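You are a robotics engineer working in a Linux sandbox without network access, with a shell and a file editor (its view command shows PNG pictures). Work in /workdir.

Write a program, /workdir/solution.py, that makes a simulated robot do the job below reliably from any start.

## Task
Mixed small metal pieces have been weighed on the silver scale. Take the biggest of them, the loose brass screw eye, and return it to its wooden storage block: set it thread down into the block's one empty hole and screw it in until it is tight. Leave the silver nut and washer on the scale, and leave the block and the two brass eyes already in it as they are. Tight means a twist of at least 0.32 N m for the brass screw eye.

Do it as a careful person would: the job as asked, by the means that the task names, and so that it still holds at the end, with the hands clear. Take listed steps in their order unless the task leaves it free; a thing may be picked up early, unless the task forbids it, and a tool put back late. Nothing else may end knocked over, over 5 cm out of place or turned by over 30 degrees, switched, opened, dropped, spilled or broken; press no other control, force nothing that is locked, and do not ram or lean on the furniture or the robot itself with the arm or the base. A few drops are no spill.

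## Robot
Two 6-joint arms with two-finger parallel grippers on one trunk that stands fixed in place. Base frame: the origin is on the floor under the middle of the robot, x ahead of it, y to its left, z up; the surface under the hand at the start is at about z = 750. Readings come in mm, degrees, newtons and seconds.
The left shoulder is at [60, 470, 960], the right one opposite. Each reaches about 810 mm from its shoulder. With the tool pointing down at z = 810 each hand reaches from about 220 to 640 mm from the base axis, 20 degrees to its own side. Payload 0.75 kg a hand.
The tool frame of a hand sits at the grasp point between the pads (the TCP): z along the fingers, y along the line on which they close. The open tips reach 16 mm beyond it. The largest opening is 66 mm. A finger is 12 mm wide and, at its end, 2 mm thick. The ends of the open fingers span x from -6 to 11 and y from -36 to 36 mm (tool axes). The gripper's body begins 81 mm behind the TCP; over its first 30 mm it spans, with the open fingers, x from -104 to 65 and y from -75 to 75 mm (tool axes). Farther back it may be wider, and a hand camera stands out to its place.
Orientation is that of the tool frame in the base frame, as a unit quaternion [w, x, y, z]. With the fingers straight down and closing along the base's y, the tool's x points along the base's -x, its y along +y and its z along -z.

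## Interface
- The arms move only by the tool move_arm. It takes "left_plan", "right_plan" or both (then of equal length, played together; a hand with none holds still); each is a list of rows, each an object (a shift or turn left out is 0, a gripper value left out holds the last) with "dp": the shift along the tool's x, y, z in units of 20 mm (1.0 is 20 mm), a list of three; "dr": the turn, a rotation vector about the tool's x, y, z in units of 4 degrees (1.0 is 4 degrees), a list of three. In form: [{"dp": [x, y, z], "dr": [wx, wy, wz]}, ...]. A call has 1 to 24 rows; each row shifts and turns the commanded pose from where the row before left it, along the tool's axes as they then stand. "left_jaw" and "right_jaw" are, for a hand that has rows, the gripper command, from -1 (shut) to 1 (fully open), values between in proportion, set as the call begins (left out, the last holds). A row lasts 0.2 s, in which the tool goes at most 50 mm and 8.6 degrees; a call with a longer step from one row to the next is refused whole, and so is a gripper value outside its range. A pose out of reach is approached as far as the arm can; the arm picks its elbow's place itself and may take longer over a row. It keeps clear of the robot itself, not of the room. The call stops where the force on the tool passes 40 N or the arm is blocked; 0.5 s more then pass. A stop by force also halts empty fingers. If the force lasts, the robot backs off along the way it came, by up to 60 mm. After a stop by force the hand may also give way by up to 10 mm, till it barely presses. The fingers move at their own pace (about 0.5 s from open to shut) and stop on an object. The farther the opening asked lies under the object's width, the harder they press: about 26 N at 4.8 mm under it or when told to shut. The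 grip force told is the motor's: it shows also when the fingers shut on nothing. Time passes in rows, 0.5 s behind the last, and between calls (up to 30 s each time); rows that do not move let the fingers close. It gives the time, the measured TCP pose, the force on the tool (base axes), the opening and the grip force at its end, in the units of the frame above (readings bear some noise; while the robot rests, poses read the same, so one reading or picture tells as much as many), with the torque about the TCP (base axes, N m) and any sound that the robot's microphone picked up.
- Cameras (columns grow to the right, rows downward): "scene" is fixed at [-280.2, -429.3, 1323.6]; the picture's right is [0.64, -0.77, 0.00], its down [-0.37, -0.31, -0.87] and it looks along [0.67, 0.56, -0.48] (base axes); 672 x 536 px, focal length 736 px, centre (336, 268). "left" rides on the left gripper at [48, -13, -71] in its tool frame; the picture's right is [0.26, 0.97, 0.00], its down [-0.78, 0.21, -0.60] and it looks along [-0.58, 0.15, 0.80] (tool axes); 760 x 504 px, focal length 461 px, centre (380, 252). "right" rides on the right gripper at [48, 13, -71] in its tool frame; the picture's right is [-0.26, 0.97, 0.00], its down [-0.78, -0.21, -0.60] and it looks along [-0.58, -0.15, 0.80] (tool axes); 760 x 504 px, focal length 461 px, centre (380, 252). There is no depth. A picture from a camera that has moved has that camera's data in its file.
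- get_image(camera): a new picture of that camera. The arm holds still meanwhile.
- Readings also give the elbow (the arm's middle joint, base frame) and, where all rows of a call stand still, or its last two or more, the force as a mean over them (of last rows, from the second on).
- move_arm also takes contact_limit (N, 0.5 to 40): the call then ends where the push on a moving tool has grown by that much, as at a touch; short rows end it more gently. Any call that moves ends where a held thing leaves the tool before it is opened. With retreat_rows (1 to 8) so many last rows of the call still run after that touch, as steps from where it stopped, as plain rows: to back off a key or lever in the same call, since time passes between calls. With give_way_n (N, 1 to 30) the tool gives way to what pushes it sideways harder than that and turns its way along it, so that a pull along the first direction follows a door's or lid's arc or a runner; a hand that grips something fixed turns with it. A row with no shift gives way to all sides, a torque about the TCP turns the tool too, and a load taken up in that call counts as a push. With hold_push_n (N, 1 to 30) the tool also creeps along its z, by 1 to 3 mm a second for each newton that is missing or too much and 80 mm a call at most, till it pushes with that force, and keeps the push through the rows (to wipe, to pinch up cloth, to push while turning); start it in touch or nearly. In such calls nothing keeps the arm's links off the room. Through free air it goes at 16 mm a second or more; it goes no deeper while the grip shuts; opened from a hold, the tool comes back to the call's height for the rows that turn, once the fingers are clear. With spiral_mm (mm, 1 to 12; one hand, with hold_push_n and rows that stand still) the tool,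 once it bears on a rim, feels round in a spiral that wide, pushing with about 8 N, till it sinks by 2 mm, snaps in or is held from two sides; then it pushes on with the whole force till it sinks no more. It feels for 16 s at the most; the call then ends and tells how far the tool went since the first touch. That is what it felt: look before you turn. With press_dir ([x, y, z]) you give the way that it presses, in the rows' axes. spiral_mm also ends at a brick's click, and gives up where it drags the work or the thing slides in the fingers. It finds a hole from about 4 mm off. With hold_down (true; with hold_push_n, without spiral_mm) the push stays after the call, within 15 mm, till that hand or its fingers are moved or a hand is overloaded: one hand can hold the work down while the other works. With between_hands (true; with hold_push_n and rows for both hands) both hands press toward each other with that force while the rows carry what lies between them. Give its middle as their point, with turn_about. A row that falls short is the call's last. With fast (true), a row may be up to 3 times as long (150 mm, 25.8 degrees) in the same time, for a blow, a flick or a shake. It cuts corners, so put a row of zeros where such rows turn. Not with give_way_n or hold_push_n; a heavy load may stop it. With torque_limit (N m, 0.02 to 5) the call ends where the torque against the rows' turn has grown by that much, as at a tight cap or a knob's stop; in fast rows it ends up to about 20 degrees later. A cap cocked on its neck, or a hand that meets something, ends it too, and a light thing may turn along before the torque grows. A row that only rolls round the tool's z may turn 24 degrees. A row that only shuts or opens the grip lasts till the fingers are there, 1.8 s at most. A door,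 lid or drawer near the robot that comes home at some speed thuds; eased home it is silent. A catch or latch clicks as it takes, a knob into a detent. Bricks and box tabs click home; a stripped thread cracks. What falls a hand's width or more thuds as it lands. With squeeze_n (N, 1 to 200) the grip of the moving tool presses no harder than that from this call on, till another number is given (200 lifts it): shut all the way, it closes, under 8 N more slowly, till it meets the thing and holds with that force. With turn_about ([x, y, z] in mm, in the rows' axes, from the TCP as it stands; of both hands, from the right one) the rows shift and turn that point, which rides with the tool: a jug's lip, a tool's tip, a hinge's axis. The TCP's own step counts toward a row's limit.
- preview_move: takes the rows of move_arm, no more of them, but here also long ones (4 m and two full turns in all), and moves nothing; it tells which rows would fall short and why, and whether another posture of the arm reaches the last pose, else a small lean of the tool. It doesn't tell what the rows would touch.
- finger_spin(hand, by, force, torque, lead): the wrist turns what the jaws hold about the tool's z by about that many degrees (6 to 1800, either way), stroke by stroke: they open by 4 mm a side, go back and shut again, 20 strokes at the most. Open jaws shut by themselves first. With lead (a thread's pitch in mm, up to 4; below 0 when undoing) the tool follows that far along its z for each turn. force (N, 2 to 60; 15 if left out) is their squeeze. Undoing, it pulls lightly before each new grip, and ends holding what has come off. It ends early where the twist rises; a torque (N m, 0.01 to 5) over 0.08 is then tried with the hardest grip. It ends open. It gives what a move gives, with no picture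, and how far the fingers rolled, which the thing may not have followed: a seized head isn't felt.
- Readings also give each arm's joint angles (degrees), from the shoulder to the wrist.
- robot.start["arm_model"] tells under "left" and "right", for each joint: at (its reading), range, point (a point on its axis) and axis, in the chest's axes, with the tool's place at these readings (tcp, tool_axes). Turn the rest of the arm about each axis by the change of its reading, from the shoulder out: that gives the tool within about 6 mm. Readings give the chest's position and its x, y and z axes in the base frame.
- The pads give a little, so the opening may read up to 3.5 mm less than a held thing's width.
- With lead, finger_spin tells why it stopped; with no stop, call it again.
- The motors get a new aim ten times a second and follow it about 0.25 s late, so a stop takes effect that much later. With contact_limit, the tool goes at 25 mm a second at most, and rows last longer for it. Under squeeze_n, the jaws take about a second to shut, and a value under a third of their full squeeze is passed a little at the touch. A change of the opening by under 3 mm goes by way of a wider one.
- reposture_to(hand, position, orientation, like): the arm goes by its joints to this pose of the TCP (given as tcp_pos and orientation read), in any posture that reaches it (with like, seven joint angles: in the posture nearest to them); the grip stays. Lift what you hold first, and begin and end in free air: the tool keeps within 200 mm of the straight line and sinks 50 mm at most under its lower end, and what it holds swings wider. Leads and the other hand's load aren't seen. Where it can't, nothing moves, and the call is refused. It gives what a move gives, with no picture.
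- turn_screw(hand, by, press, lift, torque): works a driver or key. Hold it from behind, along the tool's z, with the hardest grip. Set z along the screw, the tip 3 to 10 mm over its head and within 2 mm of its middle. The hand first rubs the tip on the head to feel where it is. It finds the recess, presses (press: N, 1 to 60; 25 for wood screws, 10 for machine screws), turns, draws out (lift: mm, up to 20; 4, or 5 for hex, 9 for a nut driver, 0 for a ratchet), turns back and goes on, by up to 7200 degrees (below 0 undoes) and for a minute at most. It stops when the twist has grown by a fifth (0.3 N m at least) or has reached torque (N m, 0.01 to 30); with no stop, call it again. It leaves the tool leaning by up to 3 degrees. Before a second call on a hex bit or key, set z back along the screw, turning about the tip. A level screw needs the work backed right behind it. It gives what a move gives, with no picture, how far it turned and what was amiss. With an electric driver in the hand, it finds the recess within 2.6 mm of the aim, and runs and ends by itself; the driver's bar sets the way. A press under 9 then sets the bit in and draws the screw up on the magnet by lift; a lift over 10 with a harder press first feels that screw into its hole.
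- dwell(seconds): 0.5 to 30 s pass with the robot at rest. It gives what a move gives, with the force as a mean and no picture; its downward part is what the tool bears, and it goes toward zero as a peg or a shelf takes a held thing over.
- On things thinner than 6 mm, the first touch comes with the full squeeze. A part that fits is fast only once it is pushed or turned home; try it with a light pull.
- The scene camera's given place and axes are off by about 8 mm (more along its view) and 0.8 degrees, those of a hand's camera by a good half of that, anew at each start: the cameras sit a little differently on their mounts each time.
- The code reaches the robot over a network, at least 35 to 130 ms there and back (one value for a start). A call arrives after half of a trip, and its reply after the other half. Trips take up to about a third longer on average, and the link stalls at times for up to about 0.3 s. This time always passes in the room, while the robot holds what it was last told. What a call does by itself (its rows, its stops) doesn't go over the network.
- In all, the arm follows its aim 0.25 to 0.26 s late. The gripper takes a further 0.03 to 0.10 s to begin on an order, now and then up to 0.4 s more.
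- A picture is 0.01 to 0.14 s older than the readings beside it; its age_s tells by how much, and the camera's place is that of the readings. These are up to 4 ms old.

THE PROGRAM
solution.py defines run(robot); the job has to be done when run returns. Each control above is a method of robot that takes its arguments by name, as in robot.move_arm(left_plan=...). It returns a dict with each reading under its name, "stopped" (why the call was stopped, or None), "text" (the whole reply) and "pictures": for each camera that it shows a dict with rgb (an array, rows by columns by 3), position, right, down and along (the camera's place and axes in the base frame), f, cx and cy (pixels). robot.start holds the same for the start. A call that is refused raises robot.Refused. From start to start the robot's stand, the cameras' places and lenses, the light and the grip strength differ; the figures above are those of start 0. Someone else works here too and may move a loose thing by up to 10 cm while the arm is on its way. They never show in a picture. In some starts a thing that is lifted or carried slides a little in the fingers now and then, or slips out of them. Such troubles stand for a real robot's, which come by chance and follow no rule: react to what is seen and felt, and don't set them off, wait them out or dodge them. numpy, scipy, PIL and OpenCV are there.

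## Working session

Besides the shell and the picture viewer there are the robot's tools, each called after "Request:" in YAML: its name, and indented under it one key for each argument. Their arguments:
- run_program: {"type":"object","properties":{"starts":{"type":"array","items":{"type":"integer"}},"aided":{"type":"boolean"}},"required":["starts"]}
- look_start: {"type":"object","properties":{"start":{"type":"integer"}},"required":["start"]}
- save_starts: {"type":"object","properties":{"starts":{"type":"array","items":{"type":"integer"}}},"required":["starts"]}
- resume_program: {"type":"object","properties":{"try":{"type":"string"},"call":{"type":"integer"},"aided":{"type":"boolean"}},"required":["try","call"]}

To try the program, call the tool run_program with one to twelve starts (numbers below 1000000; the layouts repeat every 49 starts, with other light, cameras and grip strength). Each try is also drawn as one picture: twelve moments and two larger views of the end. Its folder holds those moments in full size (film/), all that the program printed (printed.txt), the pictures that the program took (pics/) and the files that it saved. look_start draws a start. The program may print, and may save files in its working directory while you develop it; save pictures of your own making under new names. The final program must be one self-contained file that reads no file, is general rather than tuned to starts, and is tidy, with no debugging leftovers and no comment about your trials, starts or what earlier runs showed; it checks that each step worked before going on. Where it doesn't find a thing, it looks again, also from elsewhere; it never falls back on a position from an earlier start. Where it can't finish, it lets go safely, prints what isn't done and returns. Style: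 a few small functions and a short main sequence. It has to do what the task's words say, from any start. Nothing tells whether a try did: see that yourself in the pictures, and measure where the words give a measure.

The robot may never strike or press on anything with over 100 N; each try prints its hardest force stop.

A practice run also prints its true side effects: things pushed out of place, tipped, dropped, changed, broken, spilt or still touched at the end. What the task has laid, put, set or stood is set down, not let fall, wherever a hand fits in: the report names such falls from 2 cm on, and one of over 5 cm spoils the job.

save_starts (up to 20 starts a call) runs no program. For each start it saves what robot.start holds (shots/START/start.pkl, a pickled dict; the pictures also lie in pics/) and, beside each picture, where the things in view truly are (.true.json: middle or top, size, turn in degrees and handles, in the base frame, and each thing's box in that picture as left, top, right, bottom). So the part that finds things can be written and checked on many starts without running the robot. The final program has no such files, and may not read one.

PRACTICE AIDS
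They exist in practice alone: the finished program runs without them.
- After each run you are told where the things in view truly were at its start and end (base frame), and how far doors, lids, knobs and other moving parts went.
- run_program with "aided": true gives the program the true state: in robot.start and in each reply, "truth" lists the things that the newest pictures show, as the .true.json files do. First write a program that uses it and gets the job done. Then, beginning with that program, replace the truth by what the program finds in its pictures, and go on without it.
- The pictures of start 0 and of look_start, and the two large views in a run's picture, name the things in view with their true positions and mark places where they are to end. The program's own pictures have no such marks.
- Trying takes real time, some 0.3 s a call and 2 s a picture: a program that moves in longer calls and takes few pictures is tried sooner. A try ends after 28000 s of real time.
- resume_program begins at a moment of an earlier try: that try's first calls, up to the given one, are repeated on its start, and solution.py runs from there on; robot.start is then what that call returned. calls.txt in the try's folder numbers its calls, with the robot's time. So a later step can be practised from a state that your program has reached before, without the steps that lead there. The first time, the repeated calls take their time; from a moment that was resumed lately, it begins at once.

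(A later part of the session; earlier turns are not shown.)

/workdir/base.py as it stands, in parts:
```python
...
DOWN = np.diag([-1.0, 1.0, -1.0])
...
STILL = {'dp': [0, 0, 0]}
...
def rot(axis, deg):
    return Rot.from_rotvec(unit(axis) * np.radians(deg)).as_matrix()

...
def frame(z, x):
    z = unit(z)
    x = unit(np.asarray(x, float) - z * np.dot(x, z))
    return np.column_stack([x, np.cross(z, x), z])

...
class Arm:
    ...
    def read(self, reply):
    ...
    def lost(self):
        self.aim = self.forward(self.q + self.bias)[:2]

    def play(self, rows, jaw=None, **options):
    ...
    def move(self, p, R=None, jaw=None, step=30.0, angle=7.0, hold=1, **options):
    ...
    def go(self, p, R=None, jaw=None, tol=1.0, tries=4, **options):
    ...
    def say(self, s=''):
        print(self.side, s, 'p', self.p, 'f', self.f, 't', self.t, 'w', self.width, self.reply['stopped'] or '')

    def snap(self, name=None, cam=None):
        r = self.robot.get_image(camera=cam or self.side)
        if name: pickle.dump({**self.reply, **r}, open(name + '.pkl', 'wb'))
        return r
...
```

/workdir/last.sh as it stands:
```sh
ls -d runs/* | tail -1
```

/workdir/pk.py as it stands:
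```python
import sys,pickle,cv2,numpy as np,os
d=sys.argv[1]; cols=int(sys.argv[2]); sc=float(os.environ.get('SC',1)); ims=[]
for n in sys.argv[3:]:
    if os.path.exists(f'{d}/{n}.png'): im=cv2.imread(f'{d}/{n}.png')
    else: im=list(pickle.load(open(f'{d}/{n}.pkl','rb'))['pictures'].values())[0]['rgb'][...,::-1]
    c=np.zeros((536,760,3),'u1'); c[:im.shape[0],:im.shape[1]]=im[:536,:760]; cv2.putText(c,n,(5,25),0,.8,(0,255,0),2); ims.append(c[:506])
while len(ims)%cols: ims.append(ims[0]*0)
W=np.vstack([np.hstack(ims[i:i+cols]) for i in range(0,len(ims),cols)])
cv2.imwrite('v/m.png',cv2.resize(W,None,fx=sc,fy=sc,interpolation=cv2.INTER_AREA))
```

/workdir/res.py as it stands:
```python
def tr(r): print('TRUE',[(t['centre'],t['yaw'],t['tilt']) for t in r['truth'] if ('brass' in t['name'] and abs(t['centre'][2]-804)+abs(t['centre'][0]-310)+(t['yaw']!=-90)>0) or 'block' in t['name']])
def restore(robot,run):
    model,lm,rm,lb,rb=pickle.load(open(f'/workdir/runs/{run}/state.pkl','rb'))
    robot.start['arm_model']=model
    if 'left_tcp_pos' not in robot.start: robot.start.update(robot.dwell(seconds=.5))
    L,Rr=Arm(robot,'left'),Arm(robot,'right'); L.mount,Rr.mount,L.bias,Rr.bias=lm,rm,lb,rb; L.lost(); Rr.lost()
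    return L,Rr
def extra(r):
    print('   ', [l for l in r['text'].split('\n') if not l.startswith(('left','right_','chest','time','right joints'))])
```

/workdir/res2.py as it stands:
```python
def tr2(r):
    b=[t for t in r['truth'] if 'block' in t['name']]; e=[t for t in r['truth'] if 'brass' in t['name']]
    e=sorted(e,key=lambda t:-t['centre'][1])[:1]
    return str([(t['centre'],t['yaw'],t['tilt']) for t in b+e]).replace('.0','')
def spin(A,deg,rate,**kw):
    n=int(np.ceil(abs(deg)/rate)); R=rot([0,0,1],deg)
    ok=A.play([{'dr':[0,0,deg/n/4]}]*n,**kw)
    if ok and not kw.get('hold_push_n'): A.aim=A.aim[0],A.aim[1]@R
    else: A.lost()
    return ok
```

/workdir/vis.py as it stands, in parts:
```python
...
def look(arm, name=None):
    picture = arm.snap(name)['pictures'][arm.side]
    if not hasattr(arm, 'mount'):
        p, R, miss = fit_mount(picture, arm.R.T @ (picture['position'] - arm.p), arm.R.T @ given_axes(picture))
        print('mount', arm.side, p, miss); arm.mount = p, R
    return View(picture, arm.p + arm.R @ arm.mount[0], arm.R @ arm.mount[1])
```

View /workdir/v/m.png

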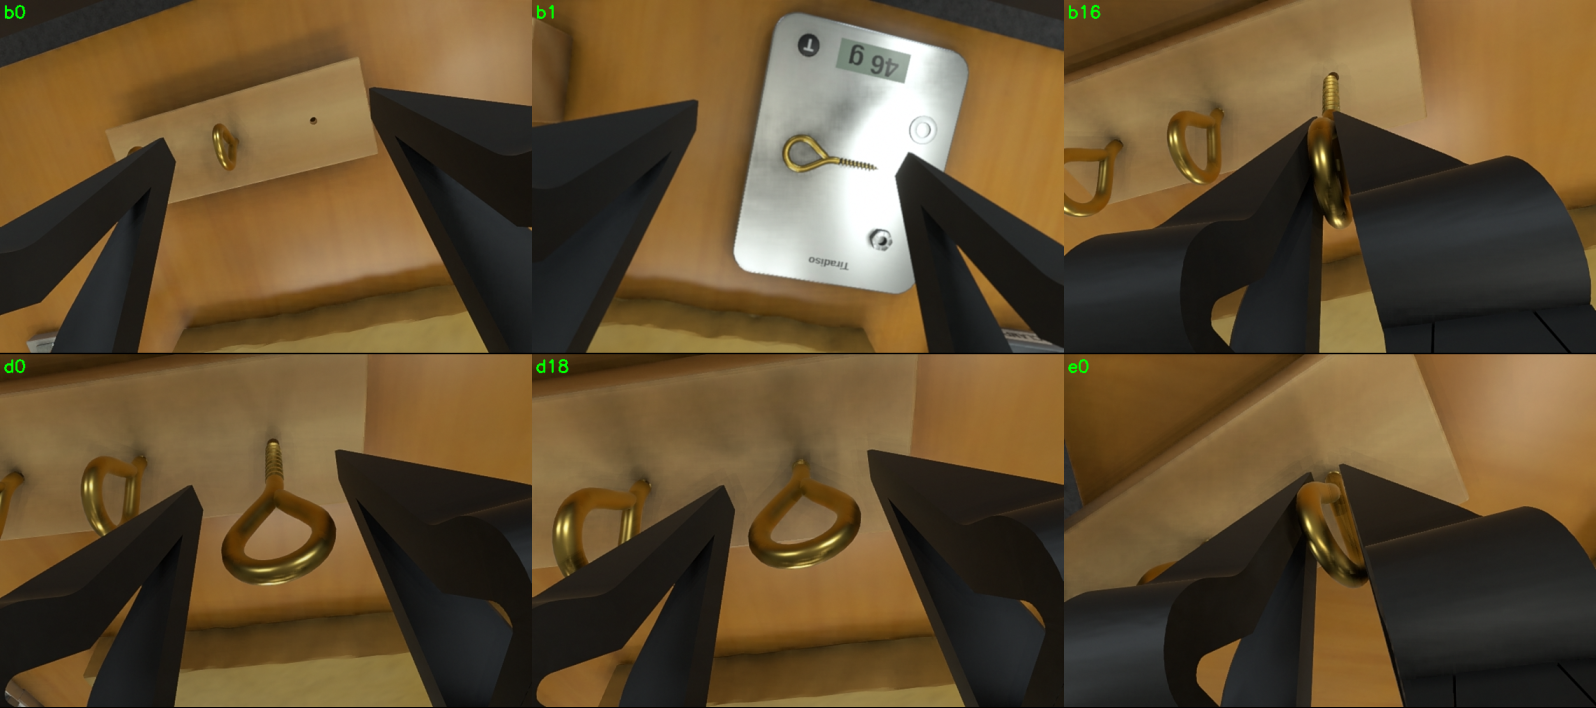

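```bash
cd /workdir && cat > exp10.py <<'E'
def tr3(r):
    return str([(t['centre'],t['yaw'],t['tilt']) for t in r['truth'] if 'block' in t['name'] or ('brass' in t['name'] and t['centre'][1]<-160)]).replace('.0','')
def run(robot):
    L,A=Arm(robot,'left'),Arm(robot,'right')
    LR=frame([0,-1,-1],[0,-1,1])
    L.go([310,-20,880],LR,tries=1); L.go([310,-42,825],LR,jaw=0.3,tol=2); L.move([310,-42,812],LR,step=5)
    L.play([STILL]*8,hold_push_n=22,hold_down=True); L.say('hold'); extra(L.reply)
    A.read(L.reply)
    E=np.array([310,-190,830.5])
    for mode,depth in (('flat',-5),('flat',0),('flat',5),('flat',10),('flat',15),('wide',0),('wide',8)):
        R=DOWN if mode=='flat' else DOWN@rot([0,0,1],-90)
        P=E-R[:,0]*2.5-[0,0,depth]
        A.go(P+[0,0,50],R,jaw=0.5,tries=1); A.go(P,R)
        A.play([STILL]*4,jaw=-1); print('###',mode,depth,A.p,A.width,A.reply['right_grasp_force'],A.t,tr3(A.snap()))
        q0=A.q[5]
        for j in range(10):
            spin(A,3,3); print(f'###   q {np.degrees(A.q[5]-q0):.1f} w {A.width} g',A.reply['right_grasp_force'],A.p,A.f,A.t,A.reply['stopped'] or '')
            if 'sound' in A.reply['text'] or 'hear' in A.reply['text']: extra(A.reply)
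            if A.reply['stopped']: break
        print('###',tr3(A.snap(f'g{mode}{depth}')))
        A.play([STILL]*2,jaw=0.5); A.lost(); A.move(A.p+[0,0,50])
E
cat base.py vis.py res.py res2.py exp10.py > solution.py
```

```text
(no output)
```

Request:
run_program:
  starts: [0]
  aided: true

```text
start 0: the program ran to its end; ended at 135 s after 135 calls; force stops 0; side effects: test block is still touched; picture: runs/017_start0/film.png
truly, at the start (base frame, mm): test block middle [310.0, -130.0, 772.0], turned -90.0 degrees; brass screw eye middle [310.0, -190.0, 804.0], turned -90.0 degrees; brass screw eye middle [310.0, -130.0, 804.0], turned -90.0 degrees; brass screw eye middle [330.0, 191.0, 771.0], turned -95.0 degrees; parts scale tare button middle [244.0, 155.0, 769.0], slid to -0.0 (shut 0.0, open 2.0); parts scale middle [330.0, 210.0, 759.0], turned -90.0 degrees; nut middle [390.0, 250.0, 772.0], turned -90.0 degrees; washer middle [290.0, 265.0, 769.0], turned -90.0 degrees; spring clamp middle [647.0, 40.0, 796.0], turned 60.0 degrees; screw eye middle [646.0, -67.0, 793.0], turned -75.0 degrees; clamp lever middle [662.0, 33.0, 796.0], turned to -0.0 degrees (shut 0.0, open 27.0); clamp lever middle [709.0, -82.0, 796.0], turned to -0.0 degrees (shut 0.0, open 27.0); spring clamp middle [708.0, -66.0, 796.0], turned 1.0 degrees
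truly, at the end (base frame, mm): test block middle [311.0, -127.0, 772.0], turned -91.0 degrees; brass screw eye middle [311.0, -127.0, 804.0], turned -91.0 degrees; brass screw eye middle [309.0, -187.0, 804.0], turned -91.0 degrees; parts scale tare button middle [244.0, 155.0, 769.0], slid to -0.0 (shut 0.0, open 2.0); brass screw eye middle [330.0, 191.0, 771.0], turned -95.0 degrees; parts scale middle [330.0, 210.0, 759.0], turned -90.0 degrees; screw eye middle [646.0, -67.0, 793.0], turned -75.0 degrees; nut middle [390.0, 250.0, 772.0], turned -90.0 degrees; spring clamp middle [647.0, 40.0, 796.0], turned 60.0 degrees; washer middle [290.0, 265.0, 769.0], turned -90.0 degrees; clamp lever middle [662.0, 33.0, 796.0], turned to -0.0 degrees (shut 0.0, open 27.0); foam pad middle [685.0, 8.0, 770.0]; clamp lever middle [709.0, -82.0, 796.0], turned to -0.0 degrees (shut 0.0, open 27.0); spring clamp middle [708.0, -66.0, 796.0], turned 1.0 degrees; screw eye middle [725.0, 43.0, 793.0], turned -109.0 degrees
truly, parts that move: parts scale tare button slides from 0 (shut) to 2 (open) mm: -0 at the start, -0 to -0 on the way, -0 at the end; clamp lever turns from 0 (shut) to 27 (open) degrees: -0 at the start, -0 to -0 on the way, -0 at the end; clamp lever turns from 0 (shut) to 27 (open) degrees: -0 at the start, -0 to -0 on the way, -0 at the end
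.1] [-0.08  0.08 -0.16] p [ 309.6 -188.3  830.6] f [-7.6 -9.5  2.8] t [-0.13  0.25 -0.03] w 49.8 
### wide 0 [ 310.5 -188.3  830.4] 28.4 26.0 [ 0.21  0.04 -0.03] [([311, -127, 772], -91, 0), ([309, -187, 804], -91, 0)]
###   q 1.4 w 28.4 g 25.8 [ 310.5 -188.1  830.4] [-4.  -6.9  2.3] [-0.4   0.17  0.31] 
###   q 4.9 w 28.3 g 25.7 [ 310.6 -187.9  830.2] [-4.7 -6.1  2.9] [-0.39  0.14  0.3 ] 
###   q 7.7 w 28.1 g 24.4 [ 310.6 -187.6  830.1] [-5.2 -6.8  2. ] [-0.38  0.17  0.24] 
###   q 11.0 w 27.9 g 24.1 [ 310.7 -187.5  830. ] [-0.7 -1.   1.7] [-0.37  0.14  0.19] 
###   q 14.1 w 27.4 g 23.0 [ 310.7 -188.   829.9] [-6.8 -8.7 -0.5] [ 0.17 -0.09  0.03] 
###   q 17.7 w 26.9 g 21.6 [ 310.8 -188.   829.8] [-1.  -3.3  1.4] [-0.07  0.15 -0.05] 
###   q 20.1 w 26.8 g 21.8 [ 310.8 -188.   829.8] [-3.8 -5.3 -0.4] [-0.3   0.12  0.12] 
###   q 24.3 w 25.6 g 24.3 [ 311.  -188.2  829.7] [-1.8 -5.1  3.3] [ 0.27 -0.05 -0.23] 
###   q 26.9 w 25.2 g 23.2 [ 310.9 -188.3  829.6] [-1.7 -3.1  2. ] [-0.07 -0.06 -0.04] 
###   q 30.0 w 24.7 g 21.5 [ 310.9 -188.3  829.6] [-2.  -3.4 -1.5] [-0.05  0.27 -0.12] 
### [([311, -127, 772], -91, 0), ([309, -187, 804], -91, 0)]
right go [ 310.  -187.5  872.5] n=1 err [ 0.5  0.  -1.2] [-0.08  0.24 -0.16] p [ 310.5 -187.5  871.3] f [ 7.5  8.9 -5.1] t [ 0.11 -0.22  0.01] w 49.4 
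right go [ 310.  -187.5  822.5] n=2 err [-0.4 -0.1  0.7] [-0.08  0.08  0.  ] p [ 309.6 -187.6  823.2] f [-3.4 -3.2  6.1] t [-0.2   0.35 -0.14] w 49.4 
### wide 8 [ 309.8 -187.8  822.4] 25.8 26.1 [ 0.18 -0.21  0.04] [([310, -127, 772], -92, 0), ([308, -187, 804], -92, 0)]
###   q 1.7 w 25.7 g 26.2 [ 309.9 -187.5  821.9] [1. 1. 7.] [-0.25  0.35  0.27] 
###   q 4.7 w 25.7 g 25.9 [ 309.8 -187.6  821.6] [-5.6 -6.7  4. ] [0.19 0.01 0.26] 
###   q 7.9 w 25.7 g 26.2 [ 309.9 -188.2  821.2] [-1.1 -1.2  4.7] [ 0.27 -0.26  0.29] 
###   q 11.4 w 25.2 g 25.8 [ 309.9 -189.   820.8] [1.8 0.4 5.9] [-0.19  0.36  0.06] 
###   q 14.1 w 24.5 g 25.8 [ 309.7 -189.5  820.4] [2.2 0.8 6.4] [-0.33  0.27  0.23] 
###   q 17.3 w 24.2 g 26.0 [ 309.7 -190.   820.1] [-1.6 -4.2  6.1] [0.24 0.   0.05] 
###   q 20.3 w 23.7 g 25.5 [ 309.4 -190.4  819.8] [-2.1 -2.3  4.6] [ 0.15 -0.19  0.15] 
###   q 23.7 w 23.0 g 26.0 [ 309.1 -191.1  819.7] [-5.2 -7.7  4. ] [ 0.42 -0.19 -0.01] 
###   q 27.0 w 22.4 g 25.9 [ 308.8 -191.6  819.5] [ 1.3 -0.2  6.4] [-0.15  0.39 -0.11] 
###   q 30.1 w 21.6 g 26.0 [ 308.7 -192.   819.3] [-1.3 -3.9  5.6] [-0.24  0.31 -0.04] 
### [([311, -127, 772], -91, 0), ([309, -187, 804], -91, 0)]
```

```bash
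cd /workdir && grep -E '###|left' runs/017_start0/printed.txt | head -68 | cut -c1-200;  SC=.6 python3 pk.py runs/017_start0 3 gflat-5 gflat0 gflat5 gflat10 gflat15 gwide0
```

```text
left go [310 -20 880] n=1 err [-0.4  1.1 -2.6] [ 0.36  0.1  -0.39] p [309.6 -18.9 877.4] f [1.1 0.5 4.4] t [-0.04  0.26 -0.2 ] w 66.1 
left go [310 -42 825] n=2 err [ 0.4  0.2 -1. ] [ 0.39 -0.11 -0.04] p [310.4 -41.8 824. ] f [-2.3  3.6 -6.6] t [-0.06  0.13 -0.09] w 43.2 
left hold p [314.7 -70.9 807.9] f [-7.  11.3 19.2] t [-0.2   0.47 -0.31] w 42.8 
### flat -5 [ 313.  -191.9  835. ] 5.0 26.1 [ 0.14 -0.02  0.01] [([311, -129, 772], -90, 0), ([312, -189, 804], -90, 0)]
###   q 1.7 w 5.1 g 25.8 [ 313.1 -192.   835. ] [ -8.3 -12.    6.3] [ 0.07 -0.27  0.29] 
###   q 3.6 w 5.5 g 25.7 [ 313.2 -192.2  835. ] [ -8.7 -11.1   6.7] [-0.04 -0.3   0.43] 
###   q 6.0 w 6.1 g 26.2 [ 313.  -192.3  835. ] [-12.4 -14.    3.9] [-0.16 -0.38  0.54] 
###   q 9.3 w 7.1 g 26.4 [ 313.1 -192.2  834.9] [-4.7 -7.3  9.1] [-0.77  0.22  0.63] 
###   q 12.1 w 7.8 g 25.9 [ 313.3 -192.2  834.9] [-0.8 -3.9  9.7] [-0.77  0.29  0.64] 
###   q 15.0 w 8.7 g 26.0 [ 313.4 -192.2  834.9] [ -9.5 -12.1   5.2] [-0.09 -0.36  0.67] 
###   q 17.9 w 10.1 g 26.5 [ 313.5 -192.2  835. ] [ -8.4 -11.5   3. ] [-0.09 -0.35  0.72] 
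###   q 21.3 w 11.0 g 26.0 [ 313.9 -192.   835.1] [-5.4 -7.7  5.5] [-0.48  0.07  0.73] 
###   q 23.2 w 11.8 g 25.9 [ 314.  -192.1  835.1] [-4.2 -6.9  5.7] [-0.72 -0.04  1.04] 
###   q 25.7 w 12.5 g 26.2 [ 314.2 -192.1  835.1] [-4.3 -7.1  6.3] [-0.56 -0.09  1.16] 
### [([312, -129, 772], -90, 0), ([312, -189, 804], -90, 0)]
### flat 0 [ 312.2 -190.6  830. ] 5.1 25.9 [-0.31  0.13  0.04] [([312, -128, 772], -90, 0), ([312, -188, 804], -90, 0)]
###   q 1.7 w 5.2 g 26.3 [ 312.2 -190.8  830. ] [ 7.1  7.6 -2.6] [ 0.07 -0.03  0.21] 
###   q 3.9 w 5.3 g 26.1 [ 312.1 -191.1  830.1] [ 7.3  6.8 -4.3] [ 0.18 -0.25  0.35] 
###   q 6.0 w 6.0 g 25.7 [ 311.8 -191.2  830.1] [ 7.5  7.4 -4.5] [-0.01 -0.27  0.58] 
###   q 8.9 w 7.1 g 26.0 [ 311.2 -191.3  830.2] [ 3.5  3.4 -4.9] [-0.08 -0.31  0.63] 
###   q 12.1 w 8.0 g 25.9 [ 310.8 -191.3  830.2] [10.3 11.7  0.6] [-0.82  0.09  0.8 ] 
###   q 15.2 w 9.0 g 26.1 [ 310.2 -191.2  830.1] [ 0.7  0.5 -2.8] [-0.22 -0.32  0.77] 
###   q 18.1 w 9.8 g 25.7 [ 309.8 -191.1  830.1] [ 7.  10.7  0.6] [-0.81  0.2   0.79] 
###   q 21.6 w 11.0 g 26.2 [ 309.3 -190.7  830.2] [6.5 8.6 0.4] [-0.49  0.26  0.58] 
###   q 24.6 w 11.7 g 26.2 [ 308.9 -190.5  830.2] [4.  4.7 0.6] [-0.36  0.11  0.56] 
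###   q 27.1 w 13.0 g 25.8 [ 308.7 -190.3  830. ] [ 3.9  7.6 -0.7] [-0.65  0.14  0.76] 
### [([311, -128, 772], -90, 0), ([311, -188, 804], -90, 0)]
### flat 5 [ 312.7 -190.4  826.1] 5.6 25.7 [-0.02  0.26  0.01] [([311, -128, 772], -90, 0), ([311, -188, 804], -90, 0)]
###   q 1.8 w 5.6 g 26.2 [ 312.8 -190.4  826.1] [-0.2 -3.4  8.1] [0.08 0.3  0.3 ] 
###   q 4.9 w 6.3 g 26.1 [ 313.  -190.6  826.1] [3.1 0.9 9.2] [0.03 0.37 0.36] 
###   q 7.2 w 7.1 g 26.7 [ 313.1 -190.7  826. ] [-0.8 -1.3  8.7] [-0.06  0.17  0.58] 
###   q 9.7 w 7.2 g 25.9 [ 313.2 -190.9  826. ] [ 3.1  1.9 10.4] [-0.18  0.25  0.64] 
###   q 12.8 w 8.1 g 26.2 [ 313.1 -190.9  825.9] [-1.7 -2.2  9. ] [ 0.04 -0.12  0.73] 
###   q 15.3 w 8.8 g 25.9 [ 313.  -191.   825.9] [-1.  -2.2  9.1] [ 0.08 -0.34  0.78] 
###   q 18.3 w 9.8 g 26.1 [ 312.7 -191.   825.8] [-1.7 -0.9  9. ] [ 0.03 -0.49  0.85] 
###   q 21.2 w 10.6 g 26.0 [ 312.1 -190.8  825.8] [-2.1 -0.8  8.3] [-0.05 -0.42  0.84] 
###   q 24.2 w 11.6 g 26.5 [ 311.7 -190.7  825.8] [-1.2 -2.2  7.8] [-0.08 -0.37  0.82] 
###   q 27.0 w 12.6 g 26.1 [ 311.6 -190.8  825.7] [-1.9 -2.   8.6] [-0.43 -0.05  0.87] 
### [([311, -128, 772], -90, 0), ([311, -188, 804], -91, 0)]
### flat 10 [ 311.9 -190.1  820.6] 5.4 26.2 [ 0.12 -0.24  0.09] [([311, -128, 772], -91, 0), ([311, -188, 804], -91, 0)]
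###   q 1.5 w 5.5 g 26.2 [ 311.8 -190.1  820.6] [ 5.7  3.7 -2.3] [-0.19  0.23  0.24] 
###   q 4.5 w 5.8 g 26.3 [ 311.7 -190.1  820.6] [ 4.5  4.6 -2.2] [-0.09  0.1   0.36] 
###   q 7.2 w 6.2 g 26.1 [ 311.6 -190.1  820.6] [ 4.8  5.1 -1.2] [-0.06  0.04  0.38] 
###   q 9.8 w 6.8 g 26.5 [ 311.5 -190.1  820.6] [ 3.6  4.5 -2.8] [0.03 0.07 0.46] 
###   q 12.5 w 7.3 g 26.1 [ 311.1 -190.2  820.6] [ 4.1  4.4 -1.7] [0.06 0.02 0.4 ] 
###   q 15.0 w 7.8 g 25.7 [ 310.9 -190.2  820.6] [ 4.8  3.6 -1.2] [0.04 0.01 0.58] 
###   q 18.1 w 8.6 g 26.0 [ 310.6 -190.1  820.6] [ 4.5  4.4 -2.4] [-0.04  0.04  0.65] 
###   q 20.6 w 9.4 g 26.0 [ 310.3 -189.9  820.6] [ 4.2  5.1 -2.1] [-0.22  0.1   0.74] 
###   q 23.5 w 10.3 g 26.3 [ 310.  -189.7  820.6] [ 5.4  5.6 -3.1] [-0.32  0.16  0.78] 
###   q 26.5 w 11.5 g 25.7 [ 309.6 -189.5  820.7] [ 5.8  7.9 -1.8] [-0.6   0.19  0.85] 
### [([311, -128, 772], -91, 0), ([311, -188, 804], -91, 0)]
### flat 15 [ 313.5 -189.1  816.1] 5.8 25.8 [-0.08  0.17 -0.12] [([312, -127, 772], -91, 0), ([311, -187, 804], -91, 0)]
###   q 2.3 w 5.9 g 25.9 [ 313.5 -189.1  816.1] [3.6 0.7 1.3] [-0.13 -0.02  0.18] 
###   q 4.8 w 5.9 g 26.2 [ 313.4 -189.2  816.1] [2.9 1.7 2.3] [-0.12 -0.04  0.3 ] 
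###   q 7.7 w 5.8 g 25.5 [ 313.3 -189.2  816.1] [3.  1.8 1.7] [-0.12 -0.1   0.33] 
###   q 10.1 w 6.3 g 26.3 [ 313.2 -189.2  816. ] [2.3 2.4 1.2] [-0.23 -0.09  0.48] 
###   q 12.4 w 6.8 g 25.7 [ 313.1 -189.2  816. ] [3.9 1.8 1.2] [-0.26  0.04  0.52] 
###   q 14.8 w 7.4 g 26.0 [ 312.7 -189.2  816.1] [-0.8 -3.7  0.7] [ 0.2  -0.28  0.63] 
###   q 18.0 w 8.5 g 25.6 [ 312.6 -189.1  815.8] [8.4 7.9 3.3] [-0.3   0.35  0.66] 
###   q 21.1 w 9.5 g 25.8 [ 312.4 -189.1  815.8] [4. 2. 0.] [ 0.05 -0.12  0.73] 
###   q 24.0 w 10.2 g 26.2 [ 312.2 -189.   815.8] [ 4.   2.4 -1.1] [ 0.01 -0.02  0.74] 
###   q 26.9 w 11.5 g 26.1 [ 311.8 -189.   815.8] [3.  2.6 0.1] [ 0.03 -0.04  0.76] 
### [([311, -127, 772], -91, 0), ([311, -187, 804], -91, 0)]
### wide 0 [ 310.5 -188.3  830.4] 28.4 26.0 [ 0.21  0.04 -0.03] [([311, -127, 772], -91, 0), ([309, -187, 804], -91, 0)]
###   q 1.4 w 28.4 g 25.8 [ 310.5 -188.1  830.4] [-4.  -6.9  2.3] [-0.4   0.17  0.31] 
###   q 4.9 w 28.3 g 25.7 [ 310.6 -187.9  830.2] [-4.7 -6.1  2.9] [-0.39  0.14  0.3 ] 
###   q 7.7 w 28.1 g 24.4 [ 310.6 -187.6  830.1] [-5.2 -6.8  2. ] [-0.38  0.17  0.24] 
###   q 11.0 w 27.9 g 24.1 [ 310.7 -187.5  830. ] [-0.7 -1.   1.7] [-0.37  0.14  0.19] 
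```

View /workdir/v/m.png

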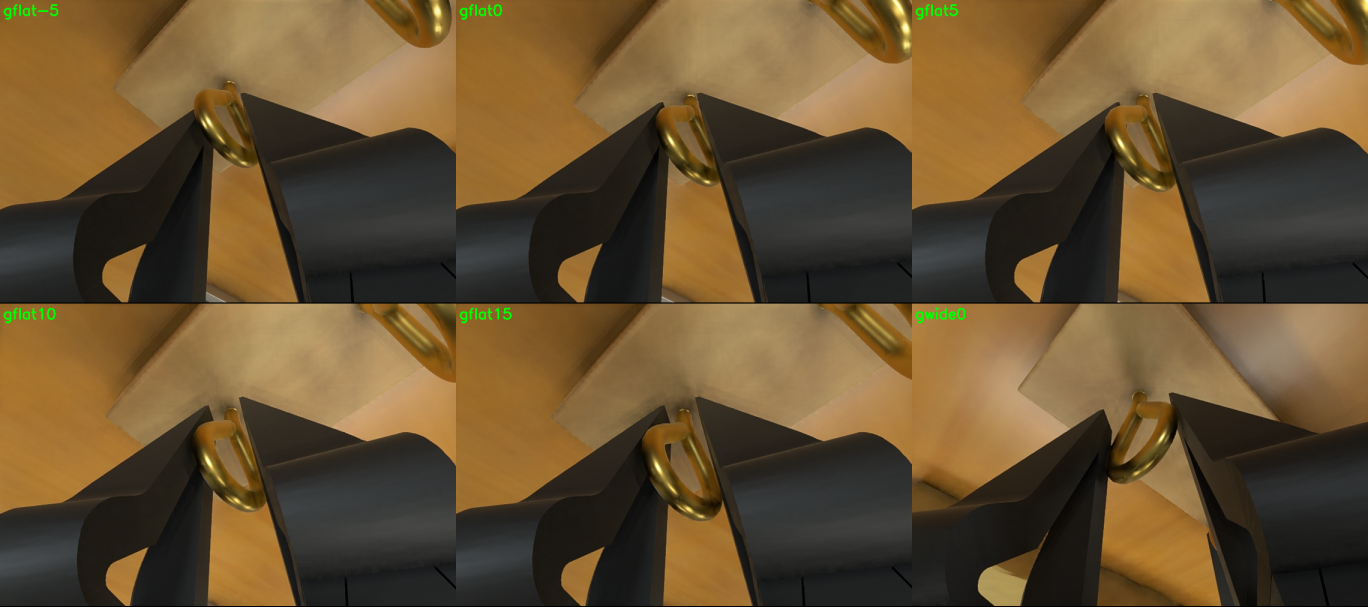

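View /workdir/runs/017_start0/film.png

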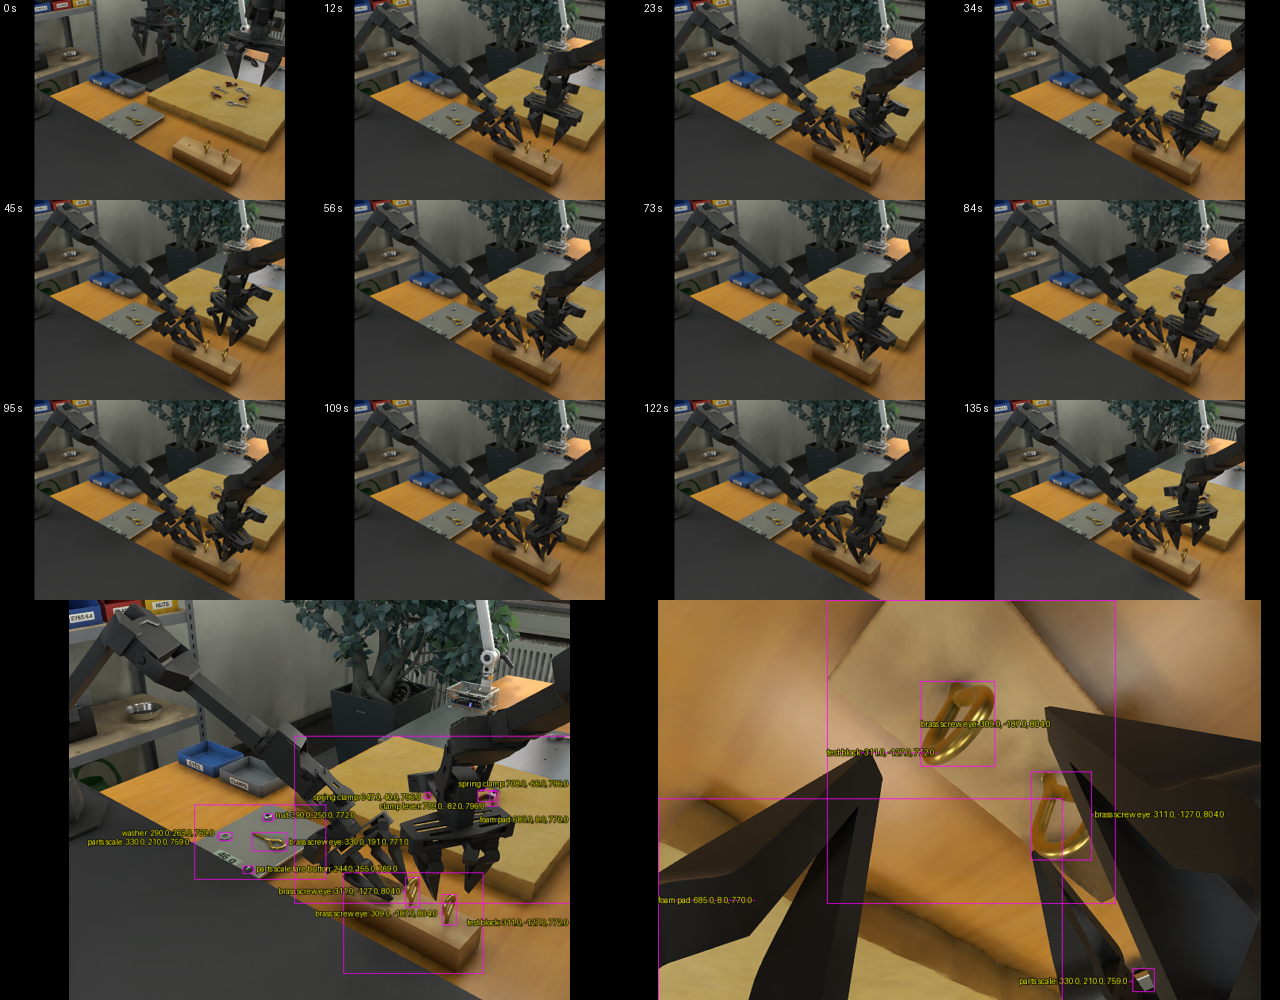

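```bash
cd /workdir && cat > exp11.py <<'E'
def tr3(r):
    return [(t['centre'],t['yaw'],t['tilt']) for t in r['truth'] if 'block' in t['name'] or ('brass' in t['name'] and t['centre'][1]<-160)]
def run(robot):
    L,A=Arm(robot,'left'),Arm(robot,'right')
    E=np.array([310,-190,830.5]); yaw=-90
    for push,depth in ((0,0),(6,0),(12,0),(20,-3),(28,-3),(12,17),(25,17)):
        R=DOWN@rot([0,0,1],-90-yaw)
        P=E-R[:,0]*1-[0,0,depth]
        A.go(P+[0,0,50],R,jaw=0.5,tries=1); A.go(P,R)
        if depth>15: A.play([STILL]*5,jaw=-0.5); A.play([STILL]*5,hold_push_n=3)
        A.play([STILL]*4,jaw=-1); print('###',push,depth,A.p,A.width,A.t)
        kw=dict(hold_push_n=push) if push else {}
        if push: A.play([STILL]*5,**kw); print('### pushed',A.p,A.f,A.t,tr3(A.snap()))
        q0=A.q[5]
        for j in range(3):
            A.play([{'dr':[0,0,.5]}]*3,**kw); print(f'###   q {np.degrees(A.q[5]-q0):.1f} w {A.width}',A.p,A.f,A.t,A.reply['stopped'] or '',tr3(A.snap()))
            if A.reply['stopped']: break
        A.play([STILL]*2,jaw=0.5); A.lost(); A.move(A.p+[0,0,50])
        T=tr3(A.snap()); print('### end',T)
        b=[t for t in T if t[0][2]<780][0]; yaw=b[1]; E=np.array(b[0])+rot([0,0,1],yaw)@[60,0,0]; E[2]=830.5
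E
cat base.py vis.py res.py res2.py exp11.py > solution.py
```

```text
(no output)
```

Request:
run_program:
  starts: [0]
  aided: true

```text
start 0: the program ran to its end; ended at 117 s after 114 calls; force stops 0; side effects: test block was pushed out of place; picture: runs/018_start0/film.png
truly, at the start (base frame, mm): test block middle [310.0, -130.0, 772.0], turned -90.0 degrees; brass screw eye middle [310.0, -190.0, 804.0], turned -90.0 degrees; brass screw eye middle [310.0, -130.0, 804.0], turned -90.0 degrees; brass screw eye middle [330.0, 191.0, 771.0], turned -95.0 degrees; parts scale tare button middle [244.0, 155.0, 769.0], slid to -0.0 (shut 0.0, open 2.0); parts scale middle [330.0, 210.0, 759.0], turned -90.0 degrees; nut middle [390.0, 250.0, 772.0], turned -90.0 degrees; washer middle [290.0, 265.0, 769.0], turned -90.0 degrees; spring clamp middle [647.0, 40.0, 796.0], turned 60.0 degrees; screw eye middle [646.0, -67.0, 793.0], turned -75.0 degrees; clamp lever middle [662.0, 33.0, 796.0], turned to -0.0 degrees (shut 0.0, open 27.0); clamp lever middle [709.0, -82.0, 796.0], turned to -0.0 degrees (shut 0.0, open 27.0); spring clamp middle [708.0, -66.0, 796.0], turned 1.0 degrees
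truly, at the end (base frame, mm): test block middle [373.0, -141.0, 772.0], turned -149.0 degrees; brass screw eye middle [322.0, -172.0, 804.0], turned -149.0 degrees; brass screw eye middle [373.0, -141.0, 804.0], turned -149.0 degrees; brass screw eye middle [330.0, 191.0, 771.0], turned -95.0 degrees; parts scale tare button middle [244.0, 155.0, 769.0], slid to -0.0 (shut 0.0, open 2.0); parts scale middle [330.0, 210.0, 759.0], turned -90.0 degrees; nut middle [390.0, 250.0, 772.0], turned -90.0 degrees; washer middle [290.0, 265.0, 769.0], turned -90.0 degrees; screw eye middle [646.0, -67.0, 793.0], turned -75.0 degrees; spring clamp middle [646.0, 36.0, 796.0], turned 71.0 degrees; clamp lever middle [708.0, -82.0, 796.0], turned to -0.0 degrees (shut 0.0, open 27.0); clamp lever middle [662.0, 31.0, 796.0], turned to -0.0 degrees (shut 0.0, open 27.0); spring clamp middle [706.0, -66.0, 796.0], turned 4.0 degrees; foam pad middle [685.0, 8.0, 770.0]
truly, parts that move: parts scale tare button slides from 0 (shut) to 2 (open) mm: -0 at the start, -0 to -0 on the way, -0 at the end; clamp lever turns from 0 (shut) to 27 (open) degrees: -0 at the start, -0 to -0 on the way, -0 at the end; clamp lever turns from 0 (shut) to 27 (open) degrees: -0 at the start, -0 to -0 on the way, -0 at the end; clamp lever turns from 0 (shut) to 27 (open) degrees: -0 at the start, -0 to -0 on the way, -0 at the end; clamp lever turns from 0 (shut) to 27 (open) degrees: -0 at the start, -0 to -0 on the way, -0 at the end; clamp lever turns from 0 (shut) to 27 (open) degrees: -0 at the start, -0 to -0 on the way, -0 at the end; clamp lever turns from 0 (shut) to 27 (open) degrees: -0 at the start, -0 to -0 on the way, -0 at the end; clamp lever turns from 0 (shut) to 27 (open)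 degrees: -0 at the start, -0 to -0 on the way, -0 at the end
4.3 -169.4  811.2] [-7.6 -6.  32.3] [-0.55  0.26  0.4 ]  [([382.0, -134.0, 772.0], -141.0, 0), ([335.0, -172.0, 804.0], -141.0, 0)]
###   q 15.1 w 5.5 [ 335.4 -169.   811. ] [-6.7 -6.5 37.1] [-0.48  0.33  0.8 ]  [([382.0, -134.0, 772.0], -141.0, 0), ([336.0, -172.0, 804.0], -141.0, 0)]
### end [([377.0, -136.0, 772.0], -141.0, 0), ([330.0, -173.0, 804.0], -141.0, 0)]
right go [ 331.   -174.54  863.5 ] n=1 err [ -9.2   -7.46 -15.  ] [-1.88  1.91 -0.44] p [ 321.8 -182.   848.5] f [-0.2 -0.5 -8.3] t [ 0.23 -0.29  0.02] w 49.5 
right go [ 331.   -174.54  813.5 ] n=4 err [ 0.4  -0.06 -2.1 ] [-0.05 -0.1  -0.08] p [ 331.4 -174.6  811.4] f [ 8.4  7.7 -1. ] t [-0.42  0.26  0.08] w 49.4 
### 12 17 [ 332.5 -172.8  811.6] 5.3 [-0.25  0.37 -0.08]
### pushed [ 333.6 -171.5  811. ] [-0.8 -0.2 18.4] [-0.24  0.29  0.  ] [([380.0, -132.0, 772.0], -142.0, 0), ([333.0, -170.0, 804.0], -142.0, 0)]
###   q 5.0 w 5.3 [ 333.8 -171.6  811. ] [-3.3 -4.3 12.8] [-0.07 -0.13  0.19]  [([380.0, -132.0, 772.0], -142.0, 0), ([333.0, -170.0, 804.0], -142.0, 0)]
###   q 10.4 w 5.6 [ 334.1 -171.7  811. ] [-3.8 -6.1 15.6] [-0.49  0.52  0.34]  [([380.0, -132.0, 772.0], -142.0, 0), ([333.0, -170.0, 804.0], -142.0, 0)]
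###   q 16.1 w 5.9 [ 335.7 -172.4  811.2] [-1.9 -7.  14.1] [-0.75  0.75  0.36]  [([384.0, -137.0, 772.0], -146.0, 0), ([335.0, -171.0, 804.0], -146.0, 0)]
### end [([376.0, -142.0, 772.0], -147.0, 0), ([325.0, -174.0, 804.0], -147.0, 0)]
right go [ 326.22 -175.52  863.5 ] n=1 err [-3.72 -2.58 -4.5 ] [-0.08  0.57 -1.31] p [ 322.5 -178.1  859. ] f [ 0.8  1.1 -9.2] t [ 0.27 -0.34  0.03] w 49.9 
right go [ 326.22 -175.52  813.5 ] n=4 err [ 0.48 -1.08 -1.7 ] [-0.25  0.26 -0.23] p [ 326.7 -176.6  811.8] f [ 1.6  3.5 -5.7] t [ 0.08 -0.19  0.04] w 49.6 
### 25 17 [ 328.  -175.2  811.4] 5.3 [-0.35  0.45  0.  ]
### pushed [ 331.7 -171.5  811. ] [-3.9 -5.4 35.7] [-0.67  0.81  0.02] [([381.0, -137.0, 772.0], -147.0, 0), ([331.0, -169.0, 804.0], -147.0, 0)]
###   q 5.2 w 5.4 [ 331.9 -171.6  811. ] [-4.9 -6.2 28.6] [-0.36  0.44  0.1 ]  [([381.0, -137.0, 772.0], -147.0, 0), ([331.0, -169.0, 804.0], -147.0, 0)]
###   q 9.6 w 5.9 [ 332.4 -171.7  811.2] [-4.1 -5.5 33.4] [-1.17  0.87  0.49]  [([381.0, -137.0, 772.0], -148.0, 0), ([331.0, -169.0, 804.0], -148.0, 0)]
###   q 15.3 w 7.0 [ 332.9 -171.7  811.2] [-4.  -6.2 29. ] [-0.78  0.82  0.67]  [([382.0, -137.0, 772.0], -148.0, 0), ([331.0, -169.0, 804.0], -148.0, 0)]
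### end [([373.0, -141.0, 772.0], -149.0, 0), ([322.0, -172.0, 804.0], -149.0, 0)]
```

```bash
cd /workdir && grep -E '###' $(sh last.sh)/printed.txt | sed 's/\.0,/,/g;s/\.0\]/]/g' | cut -c1-200
```

```text
### 0 0 [ 310.5 -189.9  830.2] 5.1 [ 0.12  0.   -0.04]
###   q 3.7 w 4.9 [ 310.5 -190.1  830.1] [ 2.1  1.2 -0.4] [-0.01 -0.18  0.36]  [([311, -127, 772], -91, 0), ([310, -187, 804], -91, 0)]
###   q 11.0 w 5.0 [ 309.8 -189.5  830. ] [1.2 0.8 0.8] [ 0.31 -0.1   0.11]  [([318, -128, 772], -99, 0), ([309, -187, 804], -99, 0)]
###   q 17.1 w 5.0 [ 309.8 -189.5  830. ] [-3.  -2.6 -0.7] [ 0.37 -0.23  0.09]  [([325, -129, 773], -105, 0), ([309, -187, 804], -105, 0)]
### end [([325, -129, 772], -105, 0), ([309, -187, 804], -105, 0)]
### 6 0 [ 309.9 -187.6  830.2] 5.1 [ 0.08 -0.14  0.09]
### pushed [ 310.1 -187.5  830.2] [-2.6 -3.9 11.6] [ 0.27 -0.11  0.06] [([325, -128, 772], -105, 0), ([310, -186, 804], -105, 0)]
###   q 4.3 w 5.1 [ 310.2 -187.8  830.1] [-4.3 -5.  11.5] [0.12 0.03 0.31]  [([326, -128, 772], -105, 0), ([310, -185, 804], -106, 0)]
###   q 10.4 w 5.7 [ 310.9 -188.4  830.3] [-2.4 -5.7  9.4] [-0.02  0.14  0.38]  [([331, -129, 772], -110, 0), ([310, -186, 804], -110, 0)]
###   q 16.3 w 5.7 [ 311.5 -188.   830. ] [ 1.1 -1.5 11.8] [-0.46  0.17  0.51]  [([338, -132, 772], -116, 0), ([311, -186, 804], -116, 0)]
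### end [([338, -132, 772], -116, 0), ([311, -186, 804], -116, 0)]
### 12 0 [ 312.5 -186.5  830.1] 5.0 [ 0.02  0.1  -0.05]
### pushed [ 314.7 -184.3  828.7] [ 1.   0.  19.1] [-0.29  0.56 -0.05] [([340, -128, 772], -116, 0), ([314, -182, 804], -116, 0)]
###   q 4.2 w 5.7 [ 314.7 -184.4  828.4] [-2.5 -4.5 12.2] [-0.46  0.25  0.41]  [([341, -128, 772], -117, 0), ([314, -182, 804], -117, 0)]
###   q 10.1 w 5.7 [ 317.  -183.2  828.2] [ 0.6 -1.6 18.4] [-0.66  0.5   0.45]  [([349, -130, 772], -122, 0), ([317, -181, 804], -122, 0)]
###   q 15.6 w 5.7 [ 317.6 -183.5  828.1] [-2.  -5.7 14.8] [-0.46  0.26  0.46]  [([354, -134, 772], -128, 0), ([317, -181, 804], -128, 0)]
### end [([356, -136, 772], -130, 0), ([318, -182, 804], -130, 0)]
### 20 -3 [ 317.8 -182.4  833.5] 5.2 [ 0.01 -0.19  0.07]
### pushed [ 323.9 -175.1  831.8] [-2.7 -3.7 22.8] [-0.37  0.57 -0.02] [([364, -128, 772], -130, 0), ([325, -174, 804], -130, 0)]
###   q 4.3 w 5.9 [ 324.5 -174.9  829.4] [-2.1 -4.3 21.8] [-0.59  0.55  0.38]  [([365, -128, 772], -131, 0), ([326, -173, 804], -131, 0)]
###   q 9.7 w 5.9 [ 326.1 -173.4  825.1] [-0.8 -2.6 19.2] [-0.82  0.49  0.53]  [([370, -131, 772], -135, 0), ([328, -174, 804], -135, 0)]
###   q 16.3 w 5.8 [ 326.7 -172.7  820.1] [ 1.2  1.6 21.5] [-0.82  0.63  0.37]  [([375, -136, 772], -139, 0), ([330, -175, 804], -139, 0)]
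### end [([376, -139, 772], -141, 0), ([330, -177, 804], -141, 0)]
### 28 -3 [ 329.9 -177.6  832.9] 5.4 [ 0.29 -0.25 -0.03]
### pushed [ 334.1 -172.7  826.2] [-6.7 -7.1 30.3] [-0.43  0.47  0.05] [([381, -134, 772], -141, 0), ([334, -171, 804], -141, 0)]
###   q 5.4 w 5.5 [ 334.2 -171.4  823.1] [-11.2 -11.8  27.8] [-0.27  0.29  0.19]  [([381, -133, 772], -141, 0), ([335, -171, 804], -141, 0)]
###   q 11.0 w 4.5 [ 334.3 -169.4  811.2] [-7.6 -6.  32.3] [-0.55  0.26  0.4 ]  [([382, -134, 772], -141, 0), ([335, -172, 804], -141, 0)]
###   q 15.1 w 5.5 [ 335.4 -169.   811. ] [-6.7 -6.5 37.1] [-0.48  0.33  0.8 ]  [([382, -134, 772], -141, 0), ([336, -172, 804], -141, 0)]
### end [([377, -136, 772], -141, 0), ([330, -173, 804], -141, 0)]
### 12 17 [ 332.5 -172.8  811.6] 5.3 [-0.25  0.37 -0.08]
### pushed [ 333.6 -171.5  811. ] [-0.8 -0.2 18.4] [-0.24  0.29  0.  ] [([380, -132, 772], -142, 0), ([333, -170, 804], -142, 0)]
###   q 5.0 w 5.3 [ 333.8 -171.6  811. ] [-3.3 -4.3 12.8] [-0.07 -0.13  0.19]  [([380, -132, 772], -142, 0), ([333, -170, 804], -142, 0)]
###   q 10.4 w 5.6 [ 334.1 -171.7  811. ] [-3.8 -6.1 15.6] [-0.49  0.52  0.34]  [([380, -132, 772], -142, 0), ([333, -170, 804], -142, 0)]
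###   q 16.1 w 5.9 [ 335.7 -172.4  811.2] [-1.9 -7.  14.1] [-0.75  0.75  0.36]  [([384, -137, 772], -146, 0), ([335, -171, 804], -146, 0)]
### end [([376, -142, 772], -147, 0), ([325, -174, 804], -147, 0)]
### 25 17 [ 328.  -175.2  811.4] 5.3 [-0.35  0.45  0.  ]
### pushed [ 331.7 -171.5  811. ] [-3.9 -5.4 35.7] [-0.67  0.81  0.02] [([381, -137, 772], -147, 0), ([331, -169, 804], -147, 0)]
###   q 5.2 w 5.4 [ 331.9 -171.6  811. ] [-4.9 -6.2 28.6] [-0.36  0.44  0.1 ]  [([381, -137, 772], -147, 0), ([331, -169, 804], -147, 0)]
###   q 9.6 w 5.9 [ 332.4 -171.7  811.2] [-4.1 -5.5 33.4] [-1.17  0.87  0.49]  [([381, -137, 772], -148, 0), ([331, -169, 804], -148, 0)]
###   q 15.3 w 7.0 [ 332.9 -171.7  811.2] [-4.  -6.2 29. ] [-0.78  0.82  0.67]  [([382, -137, 772], -148, 0), ([331, -169, 804], -148, 0)]
### end [([373, -141, 772], -149, 0), ([322, -172, 804], -149, 0)]
```

```bash
cd /workdir && cat > exp12.py <<'E'
def run(robot):
    L,A=Arm(robot,'left'),Arm(robot,'right')
    L.go([330,150,950],DOWN@rot([0,1,0],30),tries=1); look(L)
    cam=frame([0,-1,-0.15],[-1,0,0])  # camera axes: z along, x right
    cam=np.column_stack([cam[:,0],cam[:,1],cam[:,2]])
    if cam[2,1]>0: cam=cam@rot([0,0,1],180)
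    R=cam@L.mount[1].T; p=np.array([330,170,1010.])-R@L.mount[0]
    L.go(p,R); A.read(L.reply)
    for i,(roll,jaw) in enumerate(((0,-0.8),(90,-0.8),(-90,-0.8),(0,0.4))):
        A.go([330,-110,900],DOWN@rot([0,0,1],roll),jaw=jaw); L.read(A.reply); v=look(L)
        pickle.dump((v.rgb,v.f,v.centre,v.p,v.R,A.p,A.R),open(f'h{i}.pkl','wb'))
E
cat base.py vis.py res.py res2.py exp12.py > solution.py
```

```text
(no output)
```

Request:
run_program:
  starts: [0]
  aided: true

```text
start 0: the program ran to its end; ended at 27 s after 16 calls; force stops 0; side effects: none; picture: runs/019_start0/film.png
truly, at the start (base frame, mm): test block middle [310.0, -130.0, 772.0], turned -90.0 degrees; brass screw eye middle [310.0, -190.0, 804.0], turned -90.0 degrees; brass screw eye middle [310.0, -130.0, 804.0], turned -90.0 degrees; brass screw eye middle [330.0, 191.0, 771.0], turned -95.0 degrees; parts scale tare button middle [244.0, 155.0, 769.0], slid to -0.0 (shut 0.0, open 2.0); parts scale middle [330.0, 210.0, 759.0], turned -90.0 degrees; nut middle [390.0, 250.0, 772.0], turned -90.0 degrees; washer middle [290.0, 265.0, 769.0], turned -90.0 degrees; spring clamp middle [647.0, 40.0, 796.0], turned 60.0 degrees; screw eye middle [646.0, -67.0, 793.0], turned -75.0 degrees; clamp lever middle [662.0, 33.0, 796.0], turned to -0.0 degrees (shut 0.0, open 27.0); clamp lever middle [709.0, -82.0, 796.0], turned to -0.0 degrees (shut 0.0, open 27.0); spring clamp middle [708.0, -66.0, 796.0], turned 1.0 degrees
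truly, at the end (base frame, mm): test block middle [310.0, -130.0, 772.0], turned -90.0 degrees; brass screw eye middle [310.0, -130.0, 804.0], turned -90.0 degrees; brass screw eye middle [310.0, -190.0, 804.0], turned -90.0 degrees; brass screw eye middle [330.0, 191.0, 771.0], turned -95.0 degrees; parts scale tare button middle [244.0, 155.0, 769.0], slid to -0.0 (shut 0.0, open 2.0); parts scale middle [330.0, 210.0, 759.0], turned -90.0 degrees; nut middle [390.0, 250.0, 772.0], turned -90.0 degrees; washer middle [290.0, 265.0, 769.0], turned -90.0 degrees; screw eye middle [646.0, -67.0, 793.0], turned -75.0 degrees; clamp lever middle [709.0, -82.0, 796.0], turned to -0.0 degrees (shut 0.0, open 27.0); spring clamp middle [708.0, -66.0, 796.0], turned 1.0 degrees; foam pad middle [685.0, 8.0, 770.0]; clamp tray middle [512.0, 410.0, 766.0], turned -90.0 degrees
truly, parts that move: parts scale tare button slides from 0 (shut) to 2 (open) mm: -0 at the start, -0 to -0 on the way, -0 at the end; clamp lever turns from 0 (shut) to 27 (open) degrees: -0 at the start, -0 to -0 on the way, -0 at the end; clamp lever turns from 0 (shut) to 27 (open) degrees: -0 at the start, -0 to -0 on the way, -0 at the end; clamp lever turns from 0 (shut) to 27 (open) degrees: -0 at the start, -0 to -0 on the way, -0 at the end
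left go [330 150 950] n=1 err [ 1.7 -0.8 -2. ] [0.06 0.02 0.22] p [331.7 149.2 948. ] f [ 2.  -2.8  4.8] t [-0.07 -0.3   0.09] w 66.1 
mount left [ 52.94 -15.45 -70.79] 0.22546457400690478
left go [328.87  81.59 994.68] n=1 err [ 0.33  0.01 -0.38] [-0.08 -0.04 -0.27] p [329.2  81.6 994.3] f [ 5.9 -2.7  4.3] t [ 0.38  0.06 -0.02] w 66.1 
right go [ 330 -110  900] n=4 err [0.3 0.4 0. ] [ 0.    0.   -0.11] p [ 330.3 -109.6  900. ] f [ 1.6  3.1 -8.7] t [ 0.25 -0.34  0.07] w 6.2 
right go [ 330 -110  900] n=1 err [-0.8 -0.4 -0.3] [0.   0.   0.16] p [ 329.2 -110.4  899.7] f [ 7.   9.2 -3.6] t [-0.05  0.12  0.03] w 6.2 
right go [ 330 -110  900] n=2 err [-0.4  0.1 -0.9] [ 0.16 -0.    0.08] p [ 329.6 -109.9  899.1] f [10.6 15.  -1.5] t [-0.25  0.32 -0.01] w 6.2 
right go [ 330 -110  900] n=1 err [0.1 0.1 0.8] [-0.23 -0.23 -0.11] p [ 330.1 -109.9  900.8] f [ 3.4  4.3 -0.6] t [-0.15  0.15  0.04] w 45.9
```

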